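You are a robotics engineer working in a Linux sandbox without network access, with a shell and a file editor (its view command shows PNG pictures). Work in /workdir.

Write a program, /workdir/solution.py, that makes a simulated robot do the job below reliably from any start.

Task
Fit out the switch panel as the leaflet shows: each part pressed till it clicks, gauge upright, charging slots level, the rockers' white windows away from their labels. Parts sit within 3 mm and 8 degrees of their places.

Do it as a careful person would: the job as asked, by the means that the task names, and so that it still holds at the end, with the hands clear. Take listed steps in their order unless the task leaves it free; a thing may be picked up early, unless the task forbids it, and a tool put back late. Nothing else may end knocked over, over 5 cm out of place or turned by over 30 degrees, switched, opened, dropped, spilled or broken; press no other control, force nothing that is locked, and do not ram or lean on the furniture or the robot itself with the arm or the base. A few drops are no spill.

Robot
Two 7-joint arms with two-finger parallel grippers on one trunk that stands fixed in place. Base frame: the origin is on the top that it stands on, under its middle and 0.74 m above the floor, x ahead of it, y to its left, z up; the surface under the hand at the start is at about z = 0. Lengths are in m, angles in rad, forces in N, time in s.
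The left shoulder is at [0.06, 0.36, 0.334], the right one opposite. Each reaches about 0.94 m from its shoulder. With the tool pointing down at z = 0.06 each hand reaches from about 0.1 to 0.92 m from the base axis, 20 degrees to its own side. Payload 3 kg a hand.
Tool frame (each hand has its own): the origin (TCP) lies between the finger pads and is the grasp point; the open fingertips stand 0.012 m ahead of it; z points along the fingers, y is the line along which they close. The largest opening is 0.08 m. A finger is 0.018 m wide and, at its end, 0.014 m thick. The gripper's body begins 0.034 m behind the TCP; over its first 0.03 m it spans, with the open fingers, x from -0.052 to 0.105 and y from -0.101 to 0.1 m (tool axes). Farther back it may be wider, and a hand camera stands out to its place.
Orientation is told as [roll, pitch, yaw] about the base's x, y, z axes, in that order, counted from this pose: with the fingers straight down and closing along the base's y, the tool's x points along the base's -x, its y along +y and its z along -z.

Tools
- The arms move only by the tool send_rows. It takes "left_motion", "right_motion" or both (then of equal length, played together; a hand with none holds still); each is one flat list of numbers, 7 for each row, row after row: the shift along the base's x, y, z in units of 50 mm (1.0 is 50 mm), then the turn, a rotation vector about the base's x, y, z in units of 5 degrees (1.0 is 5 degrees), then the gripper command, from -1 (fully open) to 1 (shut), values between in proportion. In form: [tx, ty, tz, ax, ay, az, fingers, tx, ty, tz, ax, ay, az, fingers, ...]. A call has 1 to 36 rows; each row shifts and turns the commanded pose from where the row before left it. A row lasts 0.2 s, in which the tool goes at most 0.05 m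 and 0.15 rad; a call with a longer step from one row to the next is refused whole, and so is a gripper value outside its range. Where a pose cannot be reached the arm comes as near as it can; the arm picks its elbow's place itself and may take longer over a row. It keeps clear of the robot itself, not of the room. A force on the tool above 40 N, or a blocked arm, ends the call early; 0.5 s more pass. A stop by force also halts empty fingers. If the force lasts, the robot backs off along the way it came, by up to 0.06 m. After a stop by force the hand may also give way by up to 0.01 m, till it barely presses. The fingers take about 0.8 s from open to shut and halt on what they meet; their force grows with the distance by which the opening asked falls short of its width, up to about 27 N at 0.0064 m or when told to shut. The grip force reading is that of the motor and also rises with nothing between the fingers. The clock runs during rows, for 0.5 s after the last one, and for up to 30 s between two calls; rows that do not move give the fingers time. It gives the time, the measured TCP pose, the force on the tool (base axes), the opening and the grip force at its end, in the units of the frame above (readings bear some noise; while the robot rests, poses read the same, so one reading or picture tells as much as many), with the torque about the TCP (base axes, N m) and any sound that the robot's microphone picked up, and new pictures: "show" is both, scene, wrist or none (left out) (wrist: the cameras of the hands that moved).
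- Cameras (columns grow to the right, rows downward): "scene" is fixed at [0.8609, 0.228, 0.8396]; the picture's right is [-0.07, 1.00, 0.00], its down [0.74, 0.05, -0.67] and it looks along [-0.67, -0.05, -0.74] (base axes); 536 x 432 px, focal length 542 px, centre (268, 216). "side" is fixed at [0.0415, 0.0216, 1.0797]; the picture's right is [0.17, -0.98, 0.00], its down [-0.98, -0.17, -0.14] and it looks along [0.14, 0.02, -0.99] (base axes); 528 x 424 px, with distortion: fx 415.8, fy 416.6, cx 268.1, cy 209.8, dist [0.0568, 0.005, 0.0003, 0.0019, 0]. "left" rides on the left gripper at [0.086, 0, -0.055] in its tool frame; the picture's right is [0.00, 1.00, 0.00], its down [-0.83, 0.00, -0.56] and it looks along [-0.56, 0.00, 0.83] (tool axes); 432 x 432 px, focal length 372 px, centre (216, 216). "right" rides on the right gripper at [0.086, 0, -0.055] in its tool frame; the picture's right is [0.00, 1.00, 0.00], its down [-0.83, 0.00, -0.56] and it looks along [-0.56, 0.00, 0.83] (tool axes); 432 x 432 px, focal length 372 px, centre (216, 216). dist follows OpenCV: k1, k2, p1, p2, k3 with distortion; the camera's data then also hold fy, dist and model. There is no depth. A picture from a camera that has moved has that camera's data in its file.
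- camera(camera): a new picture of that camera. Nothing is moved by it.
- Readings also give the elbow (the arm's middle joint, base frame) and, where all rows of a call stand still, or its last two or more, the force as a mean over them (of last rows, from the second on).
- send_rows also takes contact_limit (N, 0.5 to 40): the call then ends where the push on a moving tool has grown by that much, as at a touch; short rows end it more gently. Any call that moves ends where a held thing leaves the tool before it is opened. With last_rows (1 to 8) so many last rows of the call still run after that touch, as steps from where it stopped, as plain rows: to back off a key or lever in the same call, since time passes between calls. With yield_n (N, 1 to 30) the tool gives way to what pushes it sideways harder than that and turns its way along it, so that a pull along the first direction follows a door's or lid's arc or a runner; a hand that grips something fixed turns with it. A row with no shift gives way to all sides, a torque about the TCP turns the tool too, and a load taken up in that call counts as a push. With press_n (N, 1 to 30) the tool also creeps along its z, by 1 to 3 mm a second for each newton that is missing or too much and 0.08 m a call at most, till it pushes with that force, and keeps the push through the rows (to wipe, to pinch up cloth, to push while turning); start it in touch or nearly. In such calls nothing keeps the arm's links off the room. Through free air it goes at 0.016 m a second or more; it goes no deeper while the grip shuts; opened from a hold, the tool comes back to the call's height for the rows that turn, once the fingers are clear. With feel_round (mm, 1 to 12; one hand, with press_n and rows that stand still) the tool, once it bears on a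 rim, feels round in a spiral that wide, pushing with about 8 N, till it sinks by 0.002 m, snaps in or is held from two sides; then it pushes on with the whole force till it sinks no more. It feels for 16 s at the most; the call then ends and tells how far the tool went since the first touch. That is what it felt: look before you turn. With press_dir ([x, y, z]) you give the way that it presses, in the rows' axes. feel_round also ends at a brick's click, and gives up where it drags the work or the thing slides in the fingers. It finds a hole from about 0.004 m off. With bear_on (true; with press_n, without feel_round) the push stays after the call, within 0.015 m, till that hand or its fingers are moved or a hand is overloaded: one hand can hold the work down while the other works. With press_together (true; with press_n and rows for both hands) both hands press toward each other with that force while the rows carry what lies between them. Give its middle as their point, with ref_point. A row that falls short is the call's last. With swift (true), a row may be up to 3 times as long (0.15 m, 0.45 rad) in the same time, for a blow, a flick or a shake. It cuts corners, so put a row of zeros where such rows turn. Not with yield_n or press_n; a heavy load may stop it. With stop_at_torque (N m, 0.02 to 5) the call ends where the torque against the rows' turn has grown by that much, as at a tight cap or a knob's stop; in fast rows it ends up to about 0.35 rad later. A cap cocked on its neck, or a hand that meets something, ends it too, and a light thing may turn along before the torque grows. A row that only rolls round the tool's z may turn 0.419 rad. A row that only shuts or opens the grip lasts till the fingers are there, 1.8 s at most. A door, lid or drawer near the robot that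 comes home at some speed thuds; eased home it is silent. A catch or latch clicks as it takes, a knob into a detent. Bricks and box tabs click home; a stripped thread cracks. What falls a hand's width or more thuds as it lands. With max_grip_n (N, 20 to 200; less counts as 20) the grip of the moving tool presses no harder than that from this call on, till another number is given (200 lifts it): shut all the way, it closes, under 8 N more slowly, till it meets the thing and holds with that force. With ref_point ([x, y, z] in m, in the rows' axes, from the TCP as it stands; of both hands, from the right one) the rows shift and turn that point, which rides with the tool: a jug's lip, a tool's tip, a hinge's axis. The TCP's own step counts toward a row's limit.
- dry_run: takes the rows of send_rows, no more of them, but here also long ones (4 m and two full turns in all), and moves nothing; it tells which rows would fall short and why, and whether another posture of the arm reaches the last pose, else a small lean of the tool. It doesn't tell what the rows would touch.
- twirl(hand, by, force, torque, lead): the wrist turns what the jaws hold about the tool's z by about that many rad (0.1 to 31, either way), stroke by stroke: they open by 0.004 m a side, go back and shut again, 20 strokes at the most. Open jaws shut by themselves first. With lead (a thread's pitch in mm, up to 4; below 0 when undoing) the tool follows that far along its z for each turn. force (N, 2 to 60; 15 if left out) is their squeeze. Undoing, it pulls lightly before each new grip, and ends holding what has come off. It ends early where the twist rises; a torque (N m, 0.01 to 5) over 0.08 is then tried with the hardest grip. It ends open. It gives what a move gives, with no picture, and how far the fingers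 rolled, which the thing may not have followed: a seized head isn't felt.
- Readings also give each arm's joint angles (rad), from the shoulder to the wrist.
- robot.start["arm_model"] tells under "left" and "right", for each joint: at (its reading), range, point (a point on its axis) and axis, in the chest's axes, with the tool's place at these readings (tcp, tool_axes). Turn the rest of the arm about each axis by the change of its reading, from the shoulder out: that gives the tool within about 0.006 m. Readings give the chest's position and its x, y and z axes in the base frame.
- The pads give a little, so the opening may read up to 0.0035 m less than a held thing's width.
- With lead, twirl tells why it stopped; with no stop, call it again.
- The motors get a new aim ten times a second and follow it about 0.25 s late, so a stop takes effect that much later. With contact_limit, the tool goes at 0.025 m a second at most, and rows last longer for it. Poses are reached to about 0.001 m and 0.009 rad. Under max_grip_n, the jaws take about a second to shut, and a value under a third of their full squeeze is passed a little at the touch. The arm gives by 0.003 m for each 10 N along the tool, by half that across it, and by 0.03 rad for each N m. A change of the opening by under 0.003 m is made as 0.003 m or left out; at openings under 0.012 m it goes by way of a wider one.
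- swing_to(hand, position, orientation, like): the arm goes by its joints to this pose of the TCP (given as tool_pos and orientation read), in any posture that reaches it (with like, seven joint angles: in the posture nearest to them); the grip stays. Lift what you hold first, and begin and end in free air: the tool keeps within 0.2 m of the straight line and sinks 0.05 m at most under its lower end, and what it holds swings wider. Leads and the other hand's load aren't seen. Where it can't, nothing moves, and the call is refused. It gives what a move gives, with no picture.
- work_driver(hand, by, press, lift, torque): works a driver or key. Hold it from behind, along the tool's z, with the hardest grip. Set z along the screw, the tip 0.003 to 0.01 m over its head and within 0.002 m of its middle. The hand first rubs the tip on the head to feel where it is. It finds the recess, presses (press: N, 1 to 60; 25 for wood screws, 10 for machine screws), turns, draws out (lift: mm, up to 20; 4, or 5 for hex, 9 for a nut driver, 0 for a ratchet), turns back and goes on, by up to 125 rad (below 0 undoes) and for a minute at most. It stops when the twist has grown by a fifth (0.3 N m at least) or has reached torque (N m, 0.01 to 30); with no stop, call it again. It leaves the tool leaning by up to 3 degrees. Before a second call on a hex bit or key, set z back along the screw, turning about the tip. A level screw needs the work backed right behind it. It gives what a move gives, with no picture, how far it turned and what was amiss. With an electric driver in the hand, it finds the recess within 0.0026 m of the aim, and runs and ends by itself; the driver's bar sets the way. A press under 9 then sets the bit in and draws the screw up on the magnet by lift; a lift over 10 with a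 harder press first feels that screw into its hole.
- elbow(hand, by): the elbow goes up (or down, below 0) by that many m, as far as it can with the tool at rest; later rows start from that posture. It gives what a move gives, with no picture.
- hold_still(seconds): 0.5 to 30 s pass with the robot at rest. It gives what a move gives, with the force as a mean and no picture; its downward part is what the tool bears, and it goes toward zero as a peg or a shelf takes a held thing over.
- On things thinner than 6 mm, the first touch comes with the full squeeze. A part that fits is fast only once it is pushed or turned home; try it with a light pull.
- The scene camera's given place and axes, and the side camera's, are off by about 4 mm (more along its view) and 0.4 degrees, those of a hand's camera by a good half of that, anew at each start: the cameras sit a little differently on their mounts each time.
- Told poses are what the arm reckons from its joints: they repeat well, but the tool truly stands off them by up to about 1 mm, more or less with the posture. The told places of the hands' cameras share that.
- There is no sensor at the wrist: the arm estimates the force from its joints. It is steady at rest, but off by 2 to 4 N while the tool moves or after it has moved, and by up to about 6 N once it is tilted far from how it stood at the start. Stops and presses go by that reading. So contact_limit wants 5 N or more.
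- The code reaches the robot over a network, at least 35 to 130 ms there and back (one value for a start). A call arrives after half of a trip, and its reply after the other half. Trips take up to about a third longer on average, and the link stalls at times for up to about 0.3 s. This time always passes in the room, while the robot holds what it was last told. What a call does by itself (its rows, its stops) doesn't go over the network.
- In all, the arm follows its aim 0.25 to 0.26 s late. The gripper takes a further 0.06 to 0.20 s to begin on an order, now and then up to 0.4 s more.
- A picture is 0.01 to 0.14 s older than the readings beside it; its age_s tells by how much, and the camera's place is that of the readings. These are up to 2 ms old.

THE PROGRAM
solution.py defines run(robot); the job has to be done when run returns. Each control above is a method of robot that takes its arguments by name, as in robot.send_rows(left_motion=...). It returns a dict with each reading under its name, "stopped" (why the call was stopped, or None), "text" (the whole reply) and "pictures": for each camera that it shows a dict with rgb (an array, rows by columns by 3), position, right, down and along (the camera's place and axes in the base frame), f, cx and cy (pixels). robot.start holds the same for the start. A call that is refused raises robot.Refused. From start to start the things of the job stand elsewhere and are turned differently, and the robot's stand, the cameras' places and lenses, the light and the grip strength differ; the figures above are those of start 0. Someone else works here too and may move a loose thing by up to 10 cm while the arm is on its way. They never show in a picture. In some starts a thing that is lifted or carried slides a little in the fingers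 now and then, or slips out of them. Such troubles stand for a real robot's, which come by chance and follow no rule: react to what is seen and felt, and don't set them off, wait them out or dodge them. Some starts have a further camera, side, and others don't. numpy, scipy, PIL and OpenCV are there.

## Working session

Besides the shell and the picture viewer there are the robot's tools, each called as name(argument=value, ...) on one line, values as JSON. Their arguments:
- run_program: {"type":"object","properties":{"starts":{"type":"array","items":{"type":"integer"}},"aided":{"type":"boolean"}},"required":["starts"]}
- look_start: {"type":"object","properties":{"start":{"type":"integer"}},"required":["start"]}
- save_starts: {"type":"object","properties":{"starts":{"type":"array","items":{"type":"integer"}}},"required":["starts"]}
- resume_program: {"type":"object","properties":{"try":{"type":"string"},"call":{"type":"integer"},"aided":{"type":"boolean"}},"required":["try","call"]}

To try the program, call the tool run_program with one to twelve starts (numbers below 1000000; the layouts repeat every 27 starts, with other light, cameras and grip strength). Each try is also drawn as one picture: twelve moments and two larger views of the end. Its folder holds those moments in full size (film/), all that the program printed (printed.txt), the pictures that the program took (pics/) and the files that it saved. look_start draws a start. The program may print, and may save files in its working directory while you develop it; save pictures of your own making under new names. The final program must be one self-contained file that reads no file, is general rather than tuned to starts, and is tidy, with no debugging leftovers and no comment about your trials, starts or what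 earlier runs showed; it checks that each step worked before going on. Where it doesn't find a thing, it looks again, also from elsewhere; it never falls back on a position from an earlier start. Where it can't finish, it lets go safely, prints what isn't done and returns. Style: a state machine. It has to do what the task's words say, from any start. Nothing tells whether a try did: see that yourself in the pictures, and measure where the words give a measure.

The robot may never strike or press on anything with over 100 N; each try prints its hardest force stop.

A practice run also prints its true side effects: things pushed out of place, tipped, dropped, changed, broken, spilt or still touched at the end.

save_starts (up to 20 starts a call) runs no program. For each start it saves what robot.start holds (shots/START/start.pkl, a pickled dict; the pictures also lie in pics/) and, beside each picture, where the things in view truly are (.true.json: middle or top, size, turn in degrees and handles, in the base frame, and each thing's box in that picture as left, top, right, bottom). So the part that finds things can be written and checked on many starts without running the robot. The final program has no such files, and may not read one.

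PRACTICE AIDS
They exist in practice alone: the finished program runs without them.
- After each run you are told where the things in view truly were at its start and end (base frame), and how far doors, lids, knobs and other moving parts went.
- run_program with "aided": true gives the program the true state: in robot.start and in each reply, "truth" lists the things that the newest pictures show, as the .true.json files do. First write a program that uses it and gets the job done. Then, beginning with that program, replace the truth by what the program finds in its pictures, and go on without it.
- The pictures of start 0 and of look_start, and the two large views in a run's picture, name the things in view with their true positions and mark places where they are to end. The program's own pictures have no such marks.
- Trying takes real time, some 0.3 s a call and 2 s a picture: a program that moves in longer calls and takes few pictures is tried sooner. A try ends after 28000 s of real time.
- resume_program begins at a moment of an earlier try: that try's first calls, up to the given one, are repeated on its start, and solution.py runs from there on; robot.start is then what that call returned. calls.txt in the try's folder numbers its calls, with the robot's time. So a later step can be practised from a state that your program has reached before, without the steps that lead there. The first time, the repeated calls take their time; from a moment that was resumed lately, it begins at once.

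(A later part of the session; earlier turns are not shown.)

```bash
cd /workdir && cat src/b2_parts.py src/c_arm.py
```

```text
# ==================================================================================== the hand

CAMERA_MOUNT = shift(0.086, 0, -0.055) @ turn("y", -34.25 * DEG) @ turn("z", 90 * DEG)
TIP = 12 * MM  # how far the fingertips stand ahead of the tool's origin
WIDEST = 80 * MM


def hand_boxes(opening):
    """Low and high corners of the hand's boxes in the tool frame; the last four are the fingers."""
    half = opening / 2 / MM
    boxes = [[(-32, -102, -126), (32, 102, -34)], [(-52, -25, -75), (-30, 25, -34)],
             [(65, -22, -85), (108, 22, -34)], [(30, -22, -126), (80, 22, -60)]]
    for wide, thick, back, front in [(10.5, 27, -34, -8), (9, 15, -8, 12)]:
        boxes += [[(-wide, half, back), (wide, half + thick, front)], [(-wide, -half - thick, back), (wide, -half, front)]]
    return MM * np.array(boxes)


@functools.lru_cache(None)
def hand_points(opening_mm):
    """Points on the hand's body and on its fingers, in the tool frame."""
    clouds = []
    for (low, high), spacing in zip(hand_boxes(opening_mm * MM), [10 * MM] * 4 + [5 * MM] * 4):
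        grid = np.stack(np.meshgrid(*[np.linspace(a, b, 2 + int((b - a) / spacing)) for a, b in zip(low, high)]), -1).reshape(-1, 3)
        clouds.append(grid[((grid == low) | (grid == high)).any(1)])
    return np.vstack(clouds[:4]), np.vstack(clouds[4:])


@functools.lru_cache(None)
def hand_solids(opening_mm):
    return [Solid(None, [(z, *(high - low)[:2] / 2) for z in (low[2], high[2])], (low + high)[:2] / 2)
            for low, high in hand_boxes(opening_mm * MM) / MM]


def hand_gap(points, opening):
    """The least distance of points, given in the tool frame, from the hand."""
    low, high = hand_boxes(opening).transpose(1, 0, 2)[:, :, None]
    return np.linalg.norm(np.maximum(np.maximum(low - points, points - high), 0), axis=2).min()


# ======================================================================== the panel and its parts

HUES = {"red": 0, "blue": 121, "teal": 178, "green": -144, "yellow": -78, "wood": -53}  # in degrees, of the tints
PAINTS = ["black", "grey", "white", *HUES]
PANEL_TOP = 51 * MM
ROCKER_COLOURS = ["red", "green", "blue", "yellow"]
ROCKER_COLUMNS = [-84, -28, 28, 84]
ROCKER_ROW, LABEL_ROW, ROUND_ROW = -28, -63, 36

# The panel's frame: origin in the middle of its top, x along it, y from the labels to the round holes.
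PANEL = Shape(
    Solid("wood", [(-51, 130, 75), (0, 130, 75)]),
    Solid("black", [(0.05, 24.1)], (-86, ROUND_ROW)), Solid("black", [(0.05, 14.1)], (-15, ROUND_ROW)),
    Solid("black", [(0.05, 12.6)], (40, ROUND_ROW)), Solid("black", [(0.05, 12.1, 12.1)], (96, ROUND_ROW)),
    *[Solid("black", [(0.05, 10.6, 18.6)], (x, ROCKER_ROW)) for x in ROCKER_COLUMNS],
    *[Solid(None, [(0.05, 21.75, 7.2)], (x, LABEL_ROW)) for x in ROCKER_COLUMNS], spacing=2.5 * MM)


@dataclass(eq=False)
class Grasp:
    tool: np.ndarray  # the tool's pose in the part's frame
    width: float
    kind: str  # "head": fit for seating the part, "body": for handing it over, "rough": only for shifting it on the bench
    cost: float


@dataclass(eq=False)
class Part:
    """A part's frame has z along its axis and its origin on the face that comes to rest on the seat."""
    name: str
    paint: str  # the paint by which it is spotted
    shape: Shape
    head: tuple  # where it is held for seating, in mm: the fingertips' height, then radius or half x and half y
    body: tuple  # where else it is held: the lower end's height, then the same
    seat: np.ndarray = None  # its place in the panel's frame
    turns: tuple = (0,)  # the turns in degrees about its axis by which it may be seated
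    depth: float = None  # how far it travels into its seat
    marks: tuple = None  # what tells its turn: 1 for light or -1 for dark marks, the face's height and strokes, in mm
    pose: np.ndarray = None  # where it rests; None while it is held or lost
    marks_read: bool = False
    seated: bool = False

    @property
    def round(self):
        return len(self.body) == 2

    def rests(self):
        """The poses in which it can lie on the bench, but for place and heading."""
        tilts = np.arange(0, 360, 0.5) * DEG
        rests = []
        for roll in (0,) if self.body[1] == self.body[-1] else (0, 90 * DEG):
            poses = turn("y", tilts) @ turn("z", roll) @ shift(*-self.shape.cloud.mean(0))
            heights = -carry(poses, self.shape.corners)[..., 2].min(1)
            steady = np.flatnonzero(heights == ndimage.minimum_filter1d(heights, 61, mode="wrap"))
            for index in steady[tilts[steady] <= np.pi]:
                if roll == 0 or 0 < tilts[index] < np.pi:
                    rests.append(shift(z=heights[index]) @ poses[index])
        return rests

    def grasps(self):
        """The proper ways to hold it: by the head from above, and across the body."""
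        grasps = []
        for roll in range(0, 360, 10 if self.round else 90):
            about = turn("z", roll * DEG)
            head_width, body_width = (2 * MM * (zone[1] if roll % 180 else zone[-1]) for zone in (self.head, self.body))
            for pitch in np.array([0, -9, 9, -18, 18, -27, 27]) * DEG:
                height = self.head[0] * MM + TIP * np.cos(pitch) + 9 * MM * abs(np.sin(pitch))
                grasps.append(Grasp(about @ shift(z=height) @ turn("y", pitch) @ DOWN, head_width, "head", 5 * abs(pitch) + 20 * head_width))
            for pitch, flip in itertools.product(np.array([82, 70, 94, 106, 118, 130, 160, 180]) * DEG, (0, np.pi)):
                tool = about @ shift(z=(self.body[0] + 7.5) * MM) @ turn("y", pitch) @ shift(z=(8 if self.round else 10) * MM)
                grasps.append(Grasp(tool @ DOWN @ turn("z", flip), body_width, "body", 1.5 * abs(pitch - 85 * DEG)))
        return [grasp for grasp in grasps if hand_gap(carry(inverse(grasp.tool), self.shape.cloud), grasp.width + 3 * MM) > 0.3 * MM]

    def rough_grasp(self, tool):
        """The grasp that the fingers get if they shut at about this pose, or None if they would glance off."""
        x, y, z = carry(inverse(tool), self.shape.cloud).T
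        sure, possible = ((abs(x) < 8.5 * MM + more) & (z < TIP - 1.5 * MM + more) for more in (-2 * MM, 2 * MM))
        if sure.sum() > 20 and z.min() > -28 * MM:
            low, high = y[possible].min(), y[possible].max()
            slope = max(y[sure].min() - low, high - y[sure].max()) / (4 * MM)
            if slope < 0.55 and high - low < WIDEST - 10 * MM:
                return Grasp(tool @ shift(y=(low + high) / 2), high - low, "rough", 5 * slope + 3 * ramp(TIP - z[sure].min(), 9 * MM, 4 * MM))


def stem(paint, length, *half):
    """The piece of a part that goes through the panel."""
    return Solid(paint, [(-length, *np.subtract(half, 2)), (2 - length, *half), (0, *half)])


def leaflet_parts():
    """The parts in the leaflet's order. The rockers get their seats when the labels have been read."""
    any_turn = tuple(range(0, 360, 15))
    ticks = [21 * np.array([np.cos(angle), np.sin(angle)] * 2) for angle in np.linspace(-45, 225, 21) * DEG]
    needle, figures = (2, 2, -14, -14), [(-2, 9, -2, 14), (2, 9, 2, 14), (7.5, -9, 7.5, -5), (12, -9, 12, -5), (-8, -13, 8, -13)]
    parts = [
        Part("gauge", "white", Shape(stem("black", 28, 24), Solid("grey", [(0, 28), (9, 28), (11, 26.3)]), Solid("white", [(11.05, 24.4)])),
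             (1.5, 28), (-28, 24), shift(-86 * MM, ROUND_ROW * MM), depth=28 * MM, marks=(-1, 11, [needle, *ticks, *figures])),
        Part("charging outlet", "teal", Shape(stem("black", 30, 14), Solid("teal", [(0, 18), (9.4, 18), (11.3, 16.5)])),
             (1.5, 18), (-30, 14), shift(-15 * MM, ROUND_ROW * MM), (0, 180), 30 * MM, (1, 11.3, [(-6, y, 6, y) for y in (-4.7, 4.7)])),
        Part("power outlet", "white", Shape(stem("grey", 30.3, 12.6), Solid("white", [(0, 16.6), (10.1, 16.6), (11.2, 15.5)]), Solid(None, [(11.25, 10.5)])),
             (1.5, 16.6), (-30.3, 12.6), shift(40 * MM, ROUND_ROW * MM), any_turn, 30.3 * MM),
        Part("dimmer", "black", Shape(stem("black", 22.4, 12.1, 12.1), Solid("grey", [(0, 17, 17), (8.7, 17, 17)]), Solid("grey", [(8.7, 2.9), (21.5, 2.9)])),
             (1.2, 17, 17), (-22.4, 12.1, 12.1), shift(96 * MM, ROUND_ROW * MM), (0, 90, 180, 270), 22.4 * MM),
        Part("knob", "black", Shape(Solid("black", [(0, 12.9), (17.9, 12.9), (20, 11.3)])),
             (7, 12.9), (-8, 12.9), shift(96 * MM, ROUND_ROW * MM, 9.5 * MM), any_turn, 12 * MM)]
    for colour in ROCKER_COLOURS:
        shape = Shape(stem("black", 26.7, 10.55, 18.7), Solid("black", [(0, 12.9, 22), (3.6, 12.9, 22)]),
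                      Solid(colour, [(3.6, 9.7, 18.3), (13.2, 9.7, 18.3), (14.2, 8.7, 17.3)]))
        parts.append(Part(colour + " rocker", colour, shape, (4.8, 9.7, 18.3), (-26.7, 10.55, 18.7), depth=26.7 * MM,
                          marks=(1, 14.2, [(-5, y, 5, y) for y in (9, 11, 13)])))
    return parts


# ================================================================================== kinematics

# The arm stretched straight up, from its shoulder: each joint's axis and a point on it.
JOINT_AXES = "zyzyzyz"
ELBOW, WRIST, TCP = np.array([[0.0825, 0, 0.316], [0, 0, 0.700], [-0.088, 0, 0.907]])
JOINT_POINTS = np.array([[0, 0, 0], [0, 0, 0], [0, 0, 0], ELBOW, WRIST, WRIST, TCP])
# The links in that posture as capsules: link, both ends, radius.
LINK_CAPSULES = [
    (1, (0, 0, -0.19), (0, -0.03, -0.05), 0.065), (1, (0, -0.07, 0), (0, 0, 0), 0.065),
    (2, (0, 0.07, 0), (0, 0, 0), 0.065), (2, (0, 0.03, 0.06), (0, 0, 0.19), 0.065),
    (3, (0, 0, 0.19), (0.06, 0.04, 0.29), 0.062), (3, (0.0825, 0.055, 0.316), ELBOW, 0.06),
    (4, (0.0825, -0.055, 0.316), ELBOW, 0.06), (4, (0.06, -0.04, 0.34), (0, 0, 0.42), 0.062),
    (5, (0, 0, 0.42), (0, 0.01, 0.50), 0.062), (5, (0, 0.06, 0.53), (0, 0.09, 0.64), 0.04),
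    (5, (0, 0.075, 0.70), WRIST, 0.055), (6, WRIST, (-0.088, 0, 0.70), 0.05),
    (6, (-0.088, 0, 0.685), (-0.088, 0, 0.75), 0.048), (7, (-0.088, 0, 0.77), (-0.088, 0, 0.79), 0.048)]
# The hand as capsules in the tool frame, for coarse checks.
HAND_CAPSULES = [
    ((0, -0.075, -0.068), (0, 0.075, -0.068), 0.042), ((-0.03, 0, -0.057), (-0.03, 0, -0.057), 0.034),
    ((0.03, 0, -0.10), (0.087, 0, -0.058), 0.03), ((0, -0.045, -0.008), (0, 0.045, -0.008), 0.024)]


def capsule_balls(a, b, radius):
    a, b = np.array(a, float), np.array(b, float)
    count = 1 + int(np.ceil(np.linalg.norm(b - a) / (0.8 * radius)))
    return [(*(a + share * (b - a)), radius) for share in np.linspace(0, 1, count)]


# The post between the arms as balls, less the gap that the robot keeps from itself, and its low parts as a shape.
POST = np.array([(0, 0, 0.02, 0.03), *capsule_balls((0, 0, 0.1), (-0.1, 0, 0.65), 0.015)])
POST_FOOT = Shape(Solid(None, [(0, 55), (35, 55)]), Solid(None, [(0, 90, 26), (105, 90, 26)], (-23, 0)))
ROBOT_FEET = [((0.05, 0.36), 0.125), ((0.05, -0.36), 0.125), ((-0.02, 0), 0.095)]  # where the robot hides the bench


class Chain:
    """One arm's kinematics and shape. Joint angles q are in the robot's own signs."""

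    def __init__(self, model, chest):
        self.shoulder = carry(chest, np.array(model["point"][0]))
        self.limits = np.array(model["range"])
        self.signs = np.array([np.sign(model["axis"][0][2]) if axis == "z" else 1.0 for axis in JOINT_AXES])
        balls = [(link, *ball) for link, *capsule in LINK_CAPSULES for ball in capsule_balls(*capsule)]
        balls += [(8, *ball) for capsule in HAND_CAPSULES for ball in capsule_balls(*capsule)]
        balls = np.array(balls)
        self.ball_links, self.ball_centres, self.ball_radii = balls[:, 0].astype(int), balls[:, 1:4], balls[:, 4]
        self.foot = np.array([(self.shoulder[0] - 0.01, self.shoulder[1], z, radius) for z, radius in [(0, 0.085), (0.06, 0.08), (0.12, 0.065)]]
                             + [(*self.shoulder[:2], z, 0.058) for z in (0.17, 0.22, 0.28, 0.33)])

    def frames(self, q):
        """For postures (n, 7), the poses (n, 9, 4, 4) of the foot, the seven links and the tool."""
        angles = np.atleast_2d(q) * self.signs
        frames = np.empty((len(angles), 9, 4, 4))
        frames[:, 0], frames[:, 1:8:2], frames[:, 2:8:2], frames[:, 8] = shift(*self.shoulder), turn("z", angles[:, ::2]), turn("y", angles[:, 1::2]), shift(*TCP)
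        frames[:, 1:8, :3, 3] = JOINT_POINTS - (frames[:, 1:8, :3, :3] @ JOINT_POINTS[..., None])[..., 0]
        for link in range(1, 9):
            frames[:, link] = frames[:, link - 1] @ frames[:, link]
        return frames

    def tool(self, q):
        return self.frames(q)[0, 8]

    def balls(self, q):
        frames = self.frames(q)
        return np.concatenate([carry(frames[:, link], self.ball_centres[self.ball_links == link]) for link in range(1, 9)], 1)

    def body(self, q, hand=True):
        """The whole arm in one posture, as rows of centre and radius."""
        return np.vstack([self.foot, np.column_stack([self.balls(q)[0], self.ball_radii])[(self.ball_links < 8) | hand]])

    def slack(self, q):
        """How far the nearest joint is from its limit."""
        return np.minimum(q - self.limits[:, 0], self.limits[:, 1] - q).min(-1)

    def postures(self, T, slack=0.08):
        """Postures that put the tool at T, solved in closed form for a fan of last-joint angles."""
        a7 = np.tile(np.linspace(*self.limits[6], 72) * self.signs[6], 2)
        R6 = (T @ turn("z", -a7))[:, :3, :3]
        reach = T[:3, 3] - R6 @ (TCP - WRIST) - self.shoulder
        upper, fore = ELBOW, WRIST - ELBOW
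        cosine = ((reach ** 2).sum(1) - upper @ upper - fore @ fore) / (2 * np.linalg.norm(upper) * np.linalg.norm(fore))
        a4 = np.arctan2(upper[0], upper[2]) - np.arctan2(fore[0], fore[2]) + np.arccos(np.clip(cosine, -1, 1))
        in4 = turn("y", -a4)[:, :3, :3] @ upper + fore
        in6 = np.einsum("nji,nj->ni", R6, reach)
        ratio = in4[:, 2] / np.hypot(in6[:, 0], in6[:, 2])
        a6 = np.repeat([1, -1], len(a7) // 2) * np.arccos(np.clip(ratio, -1, 1)) - np.arctan2(in6[:, 0], in6[:, 2])
        in5 = np.einsum("nij,nj->ni", turn("y", a6)[:, :3, :3], in6)
        a5 = np.arctan2(0, in4[:, 0]) - np.arctan2(in5[:, 1], in5[:, 0])
        R3 = R6 @ (turn("y", -a6) @ turn("z", -a5) @ turn("y", -a4))[:, :3, :3]
        a1, a2, a3 = np.arctan2(R3[:, 1, 2], R3[:, 0, 2]), np.arccos(np.clip(R3[:, 2, 2], -1, 1)), np.arctan2(R3[:, 2, 1], -R3[:, 2, 0])
        solved = (abs(cosine) < 1) & (abs(ratio) < 1)
        angles = np.vstack([np.column_stack([a1, a2, a3, a4, a5, a6, a7])[solved],
                            np.column_stack([a1 + np.pi, -a2, a3 + np.pi, a4, a5, a6, a7])[solved]])
        middle = self.limits.mean(1)
        q = middle + wrap(angles * self.signs - middle)
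        return q[self.slack(q) > slack]

    def follow(self, q, T):
        """Bring postures (n, 7) to a nearby tool pose by the least joint motion; also tells which arrived."""
        q = np.array(np.atleast_2d(q))
        axes = np.array([np.eye(3)["xyz".index(axis)] for axis in JOINT_AXES]) * self.signs[:, None]
        for _ in range(8):
            frames = self.frames(q)
            links, tool = frames[:, 1:8], frames[:, 8]
            rest = T[:3, :3] @ tool[:, :3, :3].transpose(0, 2, 1)
            spin = (rest[:, [2, 0, 1], [1, 2, 0]] - rest[:, [1, 2, 0], [2, 0, 1]]) / 2
            error = np.hstack([T[:3, 3] - tool[:, :3, 3], 0.3 * spin])
            size = np.linalg.norm(error, axis=1)
            if size.max() < 2e-4:
                break
            along = np.einsum("nkij,kj->nki", links[..., :3, :3], axes)
            lever = tool[:, None, :3, 3] - np.einsum("nkij,kj->nki", links[..., :3, :3], JOINT_POINTS) - links[..., :3, 3]
            J = np.concatenate([np.cross(along, lever), 0.3 * along], 2)
            error *= np.minimum(1, 0.045 / (size + 1e-9))[:, None]
            q += (J @ np.linalg.solve(J.transpose(0, 2, 1) @ J + 1e-5 * np.eye(6), error[..., None]))[..., 0]
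        return q, size < 5e-4
```

```bash
cd /workdir && cat src/e_motion.py src/f_room.py
```

```text
# ====================================================================================== motion

class Link:
    """The robot's controls, with its latest readings and the clicks that it has heard."""

    def __init__(self, robot):
        self.robot, self.readings, self.clicks = robot, dict(robot.start), 0

    def call(self, control, **arguments):
        try:
            reply = getattr(self.robot, control)(**arguments)
        except self.robot.Refused as refusal:
            raise Setback(f"{control} was refused: {refusal}") from None
        self.readings.update(reply)
        self.clicks += any(sound in str(reply.get("heard")) for sound in ("snap", "click"))
        return reply


class Arm:
    """One arm: its readings, its commanded pose (aim), what it holds, and its elementary moves."""

    def __init__(self, link, side):
        self.link, self.side, self.camera = link, side, Camera()
        chest = pose(link.readings["chest position"], np.transpose(link.readings["chest axes"]))
        self.chain = Chain(link.readings["arm_model"][side], chest)
        self.aim, self.grip = self.pose, -1.0
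        self.part = self.hold = self.grasp = None  # the held part, its pose in the tool frame and how it was taken
        self.way_out = []  # the poses through which it gets back into free air
        self.other = None
        self.parked = np.array([np.sign(self.chain.shoulder[1]) * self.chain.signs[0] * 1.2, -0.45, 0, 2.1, 0, 1.45, -0.8])

    def reading(self, name):
        return np.array(self.link.readings[f"{self.side}_{name}"])

    @property
    def pose(self):
        return pose(self.reading("tool_pos"), Rotation.from_euler("xyz", self.reading("orientation")).as_matrix() @ DOWN[:3, :3])

    @property
    def q(self):
        return self.reading("joint angles")

    @property
    def opening(self):
        return float(self.reading("width"))

    @property
    def load(self):
        """Points of the held part in the tool frame."""
        return carry(self.hold, self.part.shape.cloud[::3]) if self.part else np.zeros((0, 3))

    def balls(self, hand=True):
        """The arm and its load as rows of centre and radius."""
        load = [(*carry(self.pose @ self.hold, self.part.shape.middle), self.part.shape.radius)] if self.part else []
        return np.vstack([self.chain.body(self.q, hand), *load])

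    def call(self, control, **arguments):
        """Use a control that moves; tells why it stopped, if it did. Notices when the held part is gone."""
        stopped = self.link.call(control, **arguments)["stopped"]
        if self.part and self.opening < 0.4 * self.grasp.width:
            name, self.part, self.aim = self.part.name, None, self.pose
            raise Setback(f"the {name} slipped out of the {self.side} hand")
        return stopped

    def rows(self, goals, pace):
        rows, start = [], self.aim
        for goal in goals:
            move = np.concatenate([goal[:3, 3] - start[:3, 3], Rotation.from_matrix(goal[:3, :3] @ start[:3, :3].T).as_rotvec()])
            count = int(np.ceil(max(np.linalg.norm(move[:3]) / pace, np.linalg.norm(move[3:]) / min(0.14, 8 * pace), 0.5)))
            rows += [[*(move[:3] / count / 0.05), *(move[3:] / count / (5 * DEG)), self.grip]] * count
            start = goal
        return rows

    def send(self, rows, **options):
        """Play rows; tells why they were stopped, if they were."""
        for first in range(0, len(rows), 36):
            motion = np.ravel(rows[first:first + 36]).tolist()
            stopped = self.call("send_rows", **{self.side + "_motion": motion}, **options)
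            if stopped:
                return stopped

    def push(self, *goals, pace=0.025, rest=0, **options):
        """Command straight lines through the goals, whatever the tool meets; tells why it stopped, if it did."""
        stopped = self.send(self.rows(goals, pace) + [[0] * 6 + [self.grip]] * rest, **options)
        self.aim = self.pose if stopped else goals[-1]
        return stopped

    def move(self, *goals, **options):
        """Go through free air along straight lines."""
        stopped = self.push(*goals, **options)
        distance, angle = gap(self.pose, goals[-1])
        if stopped or distance > 4 * MM or angle > 2 * DEG:
            self.aim = self.pose
            raise Setback(f"the {self.side} arm did not arrive: {stopped or 'it fell short'}")

    def rehearse(self, *goals):
        """Have the robot check that it can follow straight lines through the goals."""
        text = self.link.call("dry_run", **{self.side + "_motion": np.ravel(self.rows(goals, 0.03)[:36]).tolist()})["text"]
        if "fall short" in text:
            raise Setback(text)

    def swing(self, q):
        goal = self.chain.tool(q)
        orientation = Rotation.from_matrix(goal[:3, :3] @ DOWN[:3, :3]).as_euler("xyz")
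        stopped = self.call("swing_to", hand=self.side, position=goal[:3, 3].tolist(), orientation=orientation.tolist(), like=q.tolist())
        self.aim = goal
        if stopped or gap(self.pose, goal)[0] > 10 * MM:
            self.aim = self.pose
            raise Setback(f"the {self.side} arm did not finish its swing: {stopped or 'it fell short'}")

    def set_fingers(self, opening):
        self.grip = float(np.clip(1 - 2 * opening / WIDEST, -1, 1))
        self.push(self.aim, rest=1)

    def take(self, part, T, grasp):
        """Shut the fingers on the part at T; where they find another width than its own, open them again."""
        opening = self.opening
        self.set_fingers(0)
        if not -(0.45 * grasp.width if grasp.kind == "rough" else 4 * MM) < self.opening - grasp.width < 1.5 * MM:
            found = self.opening
            self.set_fingers(opening)
            raise Setback(f"the {self.side} fingers found {found / MM:.0f} mm, not the {part.name}")
        hold = inverse(self.pose) @ T
        self.part, self.grasp, self.hold = part, grasp, shift(y=-hold[1, 3]) @ hold

    def let_go(self, room):
        self.part = None
        self.set_fingers(self.opening + room)

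    def travel(self, q, relief):
        for posture in find_route(self, q, relief):
            self.swing(posture)

    def park(self, relief):
        if gap(self.pose, self.chain.tool(self.parked))[0] > 0.02:
            self.travel(self.parked, relief)

    def enter(self, way, relief):
        """Go to the way's gate and on to its last pose but one."""
        self.travel(way.postures[0], relief)
        self.rehearse(*way.path[1:])
        self.way_out = way.path[-2::-1]
        self.move(*way.path[1:-1])

    def leave(self):
        """Go back into free air."""
        stopped = self.way_out and self.push(*self.way_out)
        if stopped:
            raise Setback(f"the {self.side} arm was stopped on its way out: {stopped}")
        self.way_out = []

    def press(self, clicks):
        """Push down, harder step by step, until more than so many clicks have been heard; then ease off."""
        at_rest = self.reading("contact_force")[2]
        for _ in range(11):
            if self.link.clicks > clicks or self.reading("contact_force")[2] - at_rest > 33:
                break
            if self.push(shift(z=-2.2 * MM) @ self.aim):
                break
        self.push(shift(z=self.pose[2, 3] - self.aim[2, 3]) @ self.aim)

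    def view(self):
        picture = self.link.call("camera", camera=self.side)["pictures"][self.side]
        return View(picture, self.camera, self.opening, np.vstack([self.balls(hand=False), self.other.balls()]))


# ======================================================================== the room for the arms

CELL = 3 * MM
MAP_CORNER, MAP_SHAPE = np.array([-0.25, -1.05]), (368, 700)
UNSEEN = 0.27  # the height assumed where the bench has not been seen
# Room that the hand keeps: cells sideways and height for its fingers and load, then the same for its body.
TIGHT, EASY, TRANSIT = (1, 0.8 * MM, 2, 2.5 * MM), (2, 0.8 * MM, 5, 8 * MM), (11, 30 * MM, 11, 30 * MM)
BODY_GAP = 0.024  # room that the robot keeps from itself


def cells(points, size=1):
    index = ((points[..., :2] - MAP_CORNER) / CELL).astype(int).clip(0, np.array(MAP_SHAPE) - 1) // size
    return index[..., 0], index[..., 1]


def cell_points(z=0.0):
    places = (np.moveaxis(np.indices(MAP_SHAPE), 0, -1) + 0.5) * CELL + MAP_CORNER
    return np.dstack([places, np.full(MAP_SHAPE, z)])


def widen(heights, count):
    return cv2.dilate(heights, cv2.getStructuringElement(cv2.MORPH_ELLIPSE if count > 1 else cv2.MORPH_RECT, (2 * count + 1,) * 2))


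class Relief:
    """The heights of all that stands on the bench: unknown things (roof) and the points of known ones."""

    def __init__(self, roof, clouds=()):
        self.heights = np.maximum(roof, 1.7 * MM).astype(np.float32)
        for cloud in clouds:
            np.maximum.at(self.heights, cells(cloud), cloud[:, 2].astype(np.float32))
        self.widened = functools.lru_cache(None)(lambda count: widen(self.heights, count))
        coarse = self.heights.reshape(MAP_SHAPE[0] // 4, 4, -1, 4).max((1, 3))
        across = np.hypot(*np.mgrid[-6:7, -6:7]) * 4 * CELL
        self.under_balls = ndimage.grey_dilation(coarse, footprint=across < 0.072, structure=np.sqrt(np.maximum(0.072 ** 2 - across ** 2, 0)))

    def spare(self, tools, opening, room, load=None):
        """For each tool pose, how much higher than needed the hand and its load are."""
        body, fingers = hand_points(round(opening / MM))
        if load is not None:
            fingers = np.vstack([fingers, load])
        spare = []
        for points, (count, height) in zip((fingers, body), (room[:2], room[2:])):
            points = carry(np.reshape(tools, (-1, 4, 4)), points)
            spare.append((points[..., 2] - self.widened(count)[cells(points)]).min(1) - height)
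        return np.minimum(*spare)

    def spare_of_links(self, chain, balls):
        """For each posture's balls, how much higher than needed the elbow, forearm and wrist are."""
        outer = (chain.ball_links >= 4) & (chain.ball_links <= 7)
        return (balls[:, outer, 2] - self.under_balls[cells(balls[:, outer], 4)] - chain.ball_radii[outer] + 0.06).min(1)


def ball_gap(centres, radii, others, other_radii):
    """For each set of centres (n, balls, 3), the least gap between its balls and the other balls, 0.06 at most."""
    if others.ndim == 2 and len(centres):
        near = ((others > centres.min((0, 1)) - 0.2) & (others < centres.max((0, 1)) + 0.2)).all(1)
        others, other_radii = others[near], other_radii[near]
    centres, others = centres.astype(np.float32), others.astype(np.float32)
    squares = (centres ** 2).sum(2)[..., None] + (others ** 2).sum(-1)[..., None, :] - 2 * centres @ np.swapaxes(others, -1, -2)
    return ((np.sqrt(abs(squares)) - other_radii.astype(np.float32)).min(2, initial=1) - radii).min(1, initial=0.06)


def body_gap(arm, balls, other):
    """For each posture's balls, the least gap to the arm's own shoulder, the post and the balls of the other arm."""
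    links, radii = arm.chain.ball_links, arm.chain.ball_radii
    around = np.vstack([other, POST])
    return np.min([ball_gap(balls[:, links >= 5], radii[links >= 5], balls[:, links <= 2], radii[links <= 2]),
                   ball_gap(balls[:, links >= 5], radii[links >= 5], arm.chain.foot[:, :3], arm.chain.foot[:, 3]),
                   ball_gap(balls[:, links >= 3], radii[links >= 3], around[:, :3], around[:, 3])], 0)


def along(path, spacing):
    """Poses closely spaced along straight lines through the path, and where its own poses are among them."""
    poses, marks = [path[0]], [0]
    for start, end in zip(path, path[1:]):
        distance, angle = gap(start, end)
        count = int(np.ceil(max(distance / spacing, angle / 0.2, 0.5)))
        poses += [between(start, end, share) for share in np.arange(1, count + 1) / count]
        marks.append(len(poses) - 1)
    return np.array(poses), marks


@dataclass
class Way:
    """Straight lines from a gate in free air to a last pose, with the arm's postures at the corners."""
    path: list
    postures: list
    cost: float


def find_way(arm, path, relief, other_q, hands_meet=False):
    """The way along the path in the most comfortable posture that keeps clear all along, or None."""
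    chain = arm.chain
    q = chain.postures(path[-1], 0.06)
    q, other = q[::1 + len(q) // 40], arm.other.chain.body(other_q, hand=not hands_meet)
    poses, marks = along(path[::-1], 0.04)
    history, strain = np.zeros((len(q), 0, 7)), np.zeros(len(q))
    for T in poses:
        if not len(q):
            return None
        q, arrived = chain.follow(q, T)
        balls, slack = chain.balls(q), chain.slack(q)
        gaps = body_gap(arm, balls, other)
        good = arrived & (slack > 0.06) & (q[:, 3] > 0.6) & (gaps > BODY_GAP) & (relief.spare_of_links(chain, balls) > 0)
        strain = np.maximum(strain, 6 * np.maximum(0.3 - slack, 0) + np.interp(gaps, [BODY_GAP, 0.033, 0.05], [6, 1, 0]) + 3 * np.maximum(1.1 - q[:, 3], 0))
        q, strain, history = q[good], strain[good], np.concatenate([history, q[:, None]], 1)[good]
    if not len(q):
        return None
    cost = strain + 0.25 * np.linalg.norm(q[:, [2, 4]], axis=1) ** 2
    return Way(list(path), list(history[cost.argmin(), marks[::-1]]), cost.min())


def find_route(arm, goal, relief):
    """Postures through which the arm can swing to the goal posture, clear of the robot and the bench."""
    chain, start, other = arm.chain, arm.q, arm.other.balls()

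    def margins(q):
        balls = chain.balls(q)
        return np.array([body_gap(arm, balls, other) - 0.04, relief.spare_of_links(chain, balls) - 0.02,
                         relief.spare(chain.frames(q)[:, 8], arm.opening, TRANSIT, arm.load)])

    def sweep(a, b):
        return np.linspace(a, b, 2 + int(abs(b - a).max() / 0.08))

    def clear(a, b):
        return (margins(sweep(a, b)).min(1) > needed).all()

    def pieces(a, b):
        places = chain.frames(sweep(a, b))[:, 8, :3, 3]
        bulge = np.linalg.norm(places - np.linspace(places[0], places[-1], len(places)), axis=1).max()
        if bulge < 0.12 and places[:, 2].min() > min(places[0, 2], places[-1, 2]) - 0.03:
            return [b]
        return pieces(a, (a + b) / 2) + pieces((a + b) / 2, b)

    needed = np.minimum(margins(np.array([start, goal])).min(1) - 3 * MM, 0)
    if clear(start, goal):
        return pieces(start, goal)
    random = np.random.default_rng(0)
    for spread_of_tries in np.linspace(0.05, 0.7, 150):
        via = start + random.uniform(0.2, 0.8) * (goal - start)
        via[1:6] += random.uniform(0, 2 * spread_of_tries + 0.3) * (arm.parked - via)[1:6]
        via += spread_of_tries * random.normal(size=7) * 0.6
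        if chain.slack(via) > 0.15 and margins(via[None]).min() > 0.01 and clear(start, via) and clear(via, goal):
            return pieces(start, via) + pieces(via, goal)
    raise Setback(f"no clear route for the {arm.side} arm")


def viewpoint(arm, eye, target, relief):
    """The most comfortable way to put the arm's camera at the eye, looking at the target, or None."""
    forward = unit(np.subtract(target, eye))
    right = unit(np.cross(forward, [0.01, 0, 1]))
    camera = pose(eye, np.column_stack([right, np.cross(forward, right), forward]))
    tools = camera @ turn("z", np.arange(0, 360, 30) * DEG) @ inverse(CAMERA_MOUNT)
    ways = [find_way(arm, [T], relief, arm.other.q) for T in tools[relief.spare(tools, arm.opening, TRANSIT, arm.load) > 0]]
    for way in filter(None, ways):
        way.cost += 0.25 * np.linalg.norm(way.postures[0] - arm.q) + 1.5 * way.path[0][2, 2]
    return min(filter(None, ways), key=lambda way: way.cost, default=None)
```

```bash
cd /workdir && cat src/j_plan.py src/h_bench.py
```

```text
# ==================================================================================== planning

RISE = 0.06  # how far over its goal a hand stops for a look
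HAND_OVER_COST = 6
MIDDLE = np.array([0.34, 0, 0])  # both arms work well about this place


@dataclass
class Move:
    """An arm's way to a pose at which it takes or leaves a part, and its opening on the way."""
    arm: Arm
    grasp: Grasp
    way: Way
    opening: float
    cost: float

    @property
    def tool(self):
        return self.way.path[-1]

    def resembles(self, arm, tool):
        return arm is self.arm and np.all(np.less(gap(self.tool, tool), (0.02, 25 * DEG)))


@dataclass
class Meeting:
    """A hand-over: the giver's way to hold the part out, and the taker's move."""
    offer: Way
    take: Move
    cost: float


def cheapest(options, work_out, tries=80):
    """The cheapest result of working out options (least cost, ...), tried in the order of their least costs."""
    best = None
    for option in sorted(options, key=lambda option: option[0]):
        if best and (option[0] > best.cost - 0.5 or tries <= 0):
            break
        result = work_out(*option)
        tries -= 1
        if result and (not best or result.cost < best.cost):
            best = result
    return best


def hands_gap(tool, opening, other_tool, other_opening):
    return hand_gap(carry(inverse(other_tool) @ tool, np.vstack(hand_points(round(opening / MM)))), other_opening)


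class Planner:
    """Plans for one part, on the bench as it is known now. Snags are the moves that have failed."""

    def __init__(self, bench, arms, part, snags):
        self.bench, self.arms, self.part, self.snags = bench, arms, part, snags
        self.relief = bench.relief(without=part)
        self.seatings, self.meetings = {}, {}

    def snag_cost(self, arm, tool):
        return 4 * sum(move.resembles(arm, tool) for move in self.snags)

    def way_down(self, arm, tool, opening, load, rise=RISE):
        """A way that ends by going straight down to the tool pose, or None."""
        hover = shift(z=rise) @ tool
        outward, inward = (unit(v * [1, 1, 0]) for v in (hover[:3, 3] - arm.chain.shoulder, MIDDLE - hover[:3, 3]))
        for aside in 0 * outward, 0.1 * outward, 0.12 * inward:
            gate = shift(*aside) @ hover
            gate = shift(z=max(0.03, 0.02 - self.relief.spare(gate, opening, TRANSIT, load)[0])) @ gate
            if self.relief.spare(along([gate, hover], 0.01)[0], opening, TIGHT, load).min() > 0:
                way = find_way(arm, [gate, hover, tool], self.relief, arm.other.parked)
                if way:
                    return way

    def squeeze(self, tool, width):
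        """The opening with which the fingers fit round a width at a tool pose and what that costs, or None."""
        for room, play, cost in (EASY, 16 * MM, 0), (EASY, 10 * MM, 1), (TIGHT, 8 * MM, 3):
            if self.relief.spare(tool, width + play, room)[0] > 0:
                return width + play, cost

    def seating(self, arm, grasp, hold, like=None):
        """The move that puts the held part into its seat, or None. It can be asked to be like an earlier move."""
        def work_out(cost, tool, opening):
            key = arm, *np.round(tool[:3].ravel() + 1e-6, 3)
            if key not in self.seatings:
                self.seatings[key] = self.way_down(arm, tool, opening, carry(hold, self.part.shape.cloud[::3]), self.part.depth + 0.035)
            way = self.seatings[key]
            return way and Move(arm, grasp, way, opening, cost + way.cost)

        options = []
        for angle in self.part.turns if grasp.kind == "head" else ():
            tool = self.bench.panel @ self.part.seat @ turn("z", angle * DEG) @ inverse(hold)
            fits = self.squeeze(shift(z=3 * MM) @ tool, grasp.width)
            if fits and (not like or like.resembles(arm, tool)):
                options.append((fits[1] / 2 + self.snag_cost(arm, tool), tool, fits[0]))
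        return cheapest(options, work_out)

    def takings(self, giver, hold, width):
        """The head grasps that the giver's hand leaves room for, with their least costs."""
        giving = inverse(hold)
        for grasp in self.part.grasps:
            if grasp.kind == "head":
                room = hands_gap(giving, width, grasp.tool, grasp.width + 14 * MM)
                camera_behind_giver = max(0, -grasp.tool[:3, 0] @ giving[:3, 2])
                if room > 3 * MM:
                    yield grasp.cost + 3 * camera_behind_giver + 3 * ramp(room, 15 * MM, 3 * MM), grasp

    def offers(self, giver, hold):
        """Poses in which to hold the part out, its head towards the taker and both hands leaning alike."""
        x, y, z = -inverse(hold)[:3, 2]
        side = np.sign(giver.chain.shoulder[1])
        for ahead, across, bearing, lean in itertools.product((0, 0.07, -0.06), (0, -0.08, 0.08), (0, -30, 30, -55, 55), (0, -15, 15)):
            T = (shift(*MIDDLE) @ shift(ahead, across) @ turn("z", (bearing - 90 * side) * DEG) @ turn("y", np.arccos(z) / 2 + lean * DEG)
                 @ turn("z", np.pi - np.arctan2(y, x)))
            yield 8 * (abs(ahead) + abs(across)) + abs(bearing) / 50 + abs(lean) / 20, T

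    def meeting(self, giver, grasp, hold):
        """The hand-over after which the other hand can seat the part, or None."""
        taker, load = giver.other, carry(hold, self.part.shape.cloud[::3])
        seatings = functools.lru_cache(None)(lambda head: self.seating(taker, head, inverse(head.tool)))
        takings = list(self.takings(giver, hold, grasp.width))

        def take(T, offer, cost, head):
            path = [T @ head.tool @ shift(z=-back) for back in (0.16, RISE, 0)]
            opening = min(head.width + 14 * MM, WIDEST)
            if seatings(head) and self.relief.spare(path, opening, EASY).min() > 0.02:
                way = find_way(taker, path, self.relief, offer.postures[-1], hands_meet=True)
                return way and Move(taker, head, way, opening, cost + way.cost + seatings(head).cost + self.snag_cost(taker, path[-1]))

        def meet(cost, T):
            height = max(0.2, 0.03 - self.relief.spare(T @ inverse(hold), grasp.width, TRANSIT, load)[0])
            T = shift(z=height) @ T
            offer = find_way(giver, [T @ inverse(hold) @ shift(z=-back) for back in (0.1, 0, 0)], self.relief, taker.parked)
            move = offer and cheapest(takings, functools.partial(take, T, offer), 8)
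            return move and Meeting(offer, move, cost + offer.cost + move.cost)

        if any(seatings(head) for _, head in sorted(takings, key=lambda taking: taking[0])):
            least = min(cost for cost, _ in takings)
            return cheapest([(least + cost, T) for cost, T in self.offers(giver, hold)], meet, 6)

    def retake(self, giver, T, like):
        """The head grasp for the part as it is seen held out at T, nearly by the planned move; or None."""
        options = [(gap(like.tool, T @ grasp.tool)[1], grasp) for _, grasp in self.takings(giver, giver.hold, giver.grasp.width)]
        for angle, grasp in sorted(options, key=lambda option: option[0]):
            if like.resembles(like.arm, T @ grasp.tool) and self.seating(like.arm, grasp, inverse(grasp.tool)):
                return grasp

    def sequel_cost(self, arm, grasp):
        """What it costs to get the part from this grasp into its seat; None if that cannot be done."""
        hold = inverse(grasp.tool)
        if grasp.kind == "head":
            seating = self.seating(arm, grasp, hold)
            return seating and seating.cost
        key = (arm, *np.round(np.r_[grasp.tool[2], grasp.width] + 1e-6, 3)) if self.part.round and not self.part.marks else (arm, grasp)
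        if key not in self.meetings:
            self.meetings[key] = self.meeting(arm, grasp, hold)
        return self.meetings[key] and self.meetings[key].cost

    def reach_for(self, T, grasp, like):
        """The moves, one for each arm that can, which put the open fingers round the part resting at T."""
        tool, cloud = T @ grasp.tool, self.part.shape.cloud
        fits = self.squeeze(tool, grasp.width)
        if fits and all(hand_gap(carry(inverse(shift(z=rise) @ tool) @ T, cloud[::2]), fits[0]) > 1.5 * MM for rise in (0, 0.007, 0.015, 0.03)):
            for arm in self.arms:
                way = (not like or like.resembles(arm, tool)) and self.way_down(arm, tool, fits[0], carry(inverse(grasp.tool), cloud[::3]))
                if way:
                    yield Move(arm, grasp, way, fits[0], grasp.cost + fits[1] + way.cost + self.snag_cost(arm, tool))

    def hopeful(self, tools, like):
        """Which tool poses pass a quick test of the hand against the bench and the robot's fixed parts."""
        chain = self.arms[0].chain
        fixed, hand = np.vstack([POST] + [arm.chain.foot for arm in self.arms]), chain.ball_links == 8
        body = carry(tools, hand_points(0)[0][::13])
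        keep = np.flatnonzero((body[..., 2] > self.relief.widened(TIGHT[2])[cells(body)]).all(1) & (tools[:, 2, 2] < -0.45))
        keep = keep[ball_gap(carry(tools[keep], chain.ball_centres[hand]), chain.ball_radii[hand], fixed[:, :3], fixed[:, 3]) > BODY_GAP]
        return [index for index in keep if not like or like.resembles(like.arm, tools[index])]

    def pick(self, T, like=None, tries=16):
        """The move that picks the part at T so that it can be seated, or None."""
        def work_out(least, grasp):
            moves = [(move, self.sequel_cost(move.arm, grasp)) for move in self.reach_for(T, grasp, like)]
            moves = [dataclasses.replace(move, cost=move.cost + least - grasp.cost + sequel) for move, sequel in moves if sequel is not None]
            return min(moves, key=lambda move: move.cost, default=None)

        tools = T @ np.array([grasp.tool for grasp in self.part.grasps])
        options = [(self.part.grasps[index], abs(tools[index, 2, 1])) for index in self.hopeful(tools, like)]
        return cheapest([(grasp.cost + 6 * roll + HAND_OVER_COST * (grasp.kind == "body"), grasp) for grasp, roll in options if roll < 0.3], work_out, tries)

    def rough_pick(self, T, like=None):
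        """A move that gets hold of the part at T somehow, to shift it on the bench; or None."""
        def work_out(least, tool):
            grasp = self.part.rough_grasp(inverse(T) @ tool)
            moves = [dataclasses.replace(move, cost=move.cost + least) for move in self.reach_for(T, grasp, like)] if grasp else []
            return min(moves, key=lambda move: move.cost, default=None)

        middle = carry(T, self.part.shape.middle)
        yaw, pitch, roll, aside, rise = np.random.default_rng(0).triangular(-1, 0, 1, (5, 40000))
        pitch, roll = np.where(pitch < 0, 35, 70) * DEG * pitch, 30 * DEG * roll
        tools = turn("z", 10 * np.pi * yaw) @ turn("y", pitch) @ turn("x", roll) @ DOWN
        tools[:, :3, 3] = middle + 12 * MM * aside[:, None] * tools[:, :3, 0]
        tools[:, 2, 3] += 0.7 * (carry(T, self.part.shape.corners)[:, 2].max() - middle[2]) + 12 * MM * rise
        costs = abs(pitch) / (25 * DEG) + abs(roll) / (7 * DEG) + 2 * abs(aside) + abs(rise)
        return cheapest([(costs[index], tools[index]) for index in self.hopeful(tools, like)], work_out, 60)

    def free_spots(self):
        """Bare places on the bench, those with much room and near the middle first."""
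        room, airy = (ndimage.distance_transform_edt(self.relief.widened(1) < height) * CELL for height in (3 * MM, 50 * MM))
        places = cell_points()
        merit = np.minimum(room, 0.055) + 0.4 * np.minimum(airy, 0.12) - 0.12 * np.linalg.norm((places - MIDDLE) * [1.5, 1, 0], axis=2)
        for centre, radius in ROBOT_FEET:
            merit -= 0.5 * np.maximum(radius + 0.1 - np.linalg.norm(places[..., :2] - centre, axis=2), 0)
        peaks = (merit == widen(merit, 12)) & (room > self.part.shape.radius + 4 * MM) & (places[..., 0] > 0.12)
        return places[peaks][np.argsort(-merit[peaks])[:8]]

    def laying(self, arm, grasp, hold):
        """The move that lays the held part down, if possible where it can be picked for seating; or None."""
        spins = turn("z", np.arange(0, 360, 5 if self.part.round else 90) * DEG)
        rests = np.concatenate([rest @ spins[::1 if self.part.body[1] == self.part.body[-1] else 2] for rest in self.part.rests])
        rest, load = min(rests, key=lambda rest: (rest @ inverse(hold))[2, 2]), carry(hold, self.part.shape.cloud[::3])
        moves = []
        for rank, spot in enumerate(self.free_spots()):
            for T in shift(*spot) @ turn("z", np.arange(0, 360, 30) * DEG) @ rest:
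                tool = T @ inverse(hold)
                fits = self.squeeze(shift(z=2 * MM) @ tool, grasp.width)
                way = fits and self.way_down(arm, tool, fits[0], load)
                if way:
                    sequel = self.pick(T, tries=0)
                    cost = rank + fits[1] + way.cost + self.snag_cost(arm, tool) + (sequel.cost if sequel else 100)
                    moves.append(Move(arm, grasp, way, fits[0], cost))
            if any(move.cost < 16 + 2 * rank for move in moves):
                break
        return min(moves, key=lambda move: move.cost, default=None)


class Bench:
    """What is known about the bench: the panel, its parts and the heights of everything else."""

    def __init__(self):
        self.panel, self.parts = None, leaflet_parts()
        self.roof = np.full(MAP_SHAPE, UNSEEN, np.float32)
        self.doubts = []  # parts and places at which a closer look did not find them

    @property
    def seated(self):
        return [part for part in self.parts if part.seated]

    def placed(self, without=None):
        """Shapes and poses of the panel, the seated parts and the resting ones."""
        if self.panel is None:
            return []
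        return [(PANEL, self.panel)] + [(part.shape, self.panel @ part.seat if part.seated else part.pose)
                                        for part in self.parts if part is not without and (part.seated or part.pose is not None)]

    def relief(self, without=None):
        return Relief(self.roof, [POST_FOOT.cloud] + [carry(T, shape.cloud) for shape, T in self.placed(without)])

    def near(self, place, without, radius=0.13):
        """Solids and poses of the things that may hide what is at a place."""
        return [(shape.solids[:1] if shape is PANEL else shape.solids, T) for shape, T in self.placed(without)
                if np.linalg.norm(T[:2, 3] - place[:2]) < radius + shape.radius]

    def study(self, views, held):
        """Learn everything anew from a survey's views."""
        self.find_panel(views)
        roof = carve(views)
        loose = [part for part in self.parts if not part.seated and part not in held]
        for part in loose:
            part.pose = None
        for part in sorted(loose, key=lambda part: -PAINTS.index(part.paint)):
            self.find_part(part, views, roof)
        for shape, T in self.placed():
            corners = carry(T, shape.corners)
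            footprint = np.zeros(MAP_SHAPE, np.float32)
            cv2.fillConvexPoly(footprint, cv2.convexHull(np.column_stack(cells(corners)[::-1]).astype(np.int32)), 1)
            top = corners[:, 2].max()
            for cells_round, height in (1, 1), (3, top + 0.03), (7, 0.022), (10 if shape is PANEL else 0, 0.03):
                roof[roof < widen(footprint, cells_round) * height] = 0
        for centre, radius in ROBOT_FEET:
            roof[np.linalg.norm(cell_points()[..., :2] - centre, axis=2) < radius] = 0
        self.roof = np.maximum(roof, widen(roof * (roof > 0.17), 4))

    def find_panel(self, views):
        headings = np.arange(0, 360, 3) * DEG if self.panel is None else heading(self.panel) + np.arange(-60, 61, 3) * DEG
        panel, match = calibrate(spot_panel(views, headings), views, self.seated)
        if match < 0.55:
            raise Missing("the panel was not found")
        if self.panel is None:
            for colour, column in zip(read_labels(panel, views), ROCKER_COLUMNS):
                next(part for part in self.parts if part.paint == colour).seat = shift(column * MM, ROCKER_ROW * MM)
        self.panel = panel

    def find_part(self, part, views, roof):
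        """Search the bench round the panel first, then the panel's top, then the rest of the bench."""
        x, y, _ = np.moveaxis(abs(carry(inverse(self.panel), cell_points())), 2, 0)
        on_panel, nearby = (x < 0.13) & (y < 0.075), np.hypot(x, y) < 0.6
        occupied = (widen(roof, 3) > 0) & (roof < 0.12) & ~on_panel
        known = [carry(T, shape.corners) for shape, T in self.placed()]
        found = []
        for allowed, level in (occupied & nearby, 0), (on_panel, PANEL_TOP), (occupied & ~nearby, 0):
            places = likely_places(part.paint, views, known[bool(level):], allowed, level)
            found += matches(part, places, views, self.panel)
            if level:
                seat = self.panel @ part.seat
                found.append(settle(part, seat, views_of(seat[:3, 3], views, self.panel, 4), 3))
            found = [(T, match - 0.1 * self.doubts_about(part, T) - 0.1 * np.linalg.norm(T[:3, 3] - self.panel[:3, 3]))
                     for T, match in found if match > 0.45 and not self.taken(carry(T, part.shape.middle))]
            if any(match > 0.55 for _, match in found):
                break
        if found:
            part.pose, part.marks_read = max(found, key=lambda option: option[1])[0], False
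            part.pose = turned_by_marks(part, part.pose, views_of(part.pose[:3, 3] - [0, 0, 0.02], views, self.panel, 8))

    def find_again(self, part, place, views):
        """Find a part that has just been let go near a place."""
        T, match = max([settle(part, T, views, 6) for _, T in guesses(part, place, views)], key=lambda option: option[1])
        part.pose, part.marks_read = T if match > 0.45 else None, False
        part.pose = part.pose if part.pose is None else turned_by_marks(part, T, views)

    def doubts_about(self, part, T):
        return sum(doubted is part and np.linalg.norm(place - T[:3, 3]) < 0.02 for doubted, place in self.doubts)

    def taken(self, place):
        return any(np.linalg.norm(carry(T, shape.middle) - place) < 0.018 for shape, T in self.placed()[1:])


def turned_by_marks(part, T, views):
    """The part's pose T, turned about its axis to agree with the marks on its face where the views show them."""
    angle = read_marks(part, [(view, T) for view in views]) if part.marks else 0
    part.marks_read |= angle is not None
    return T @ turn("z", angle or 0)
```

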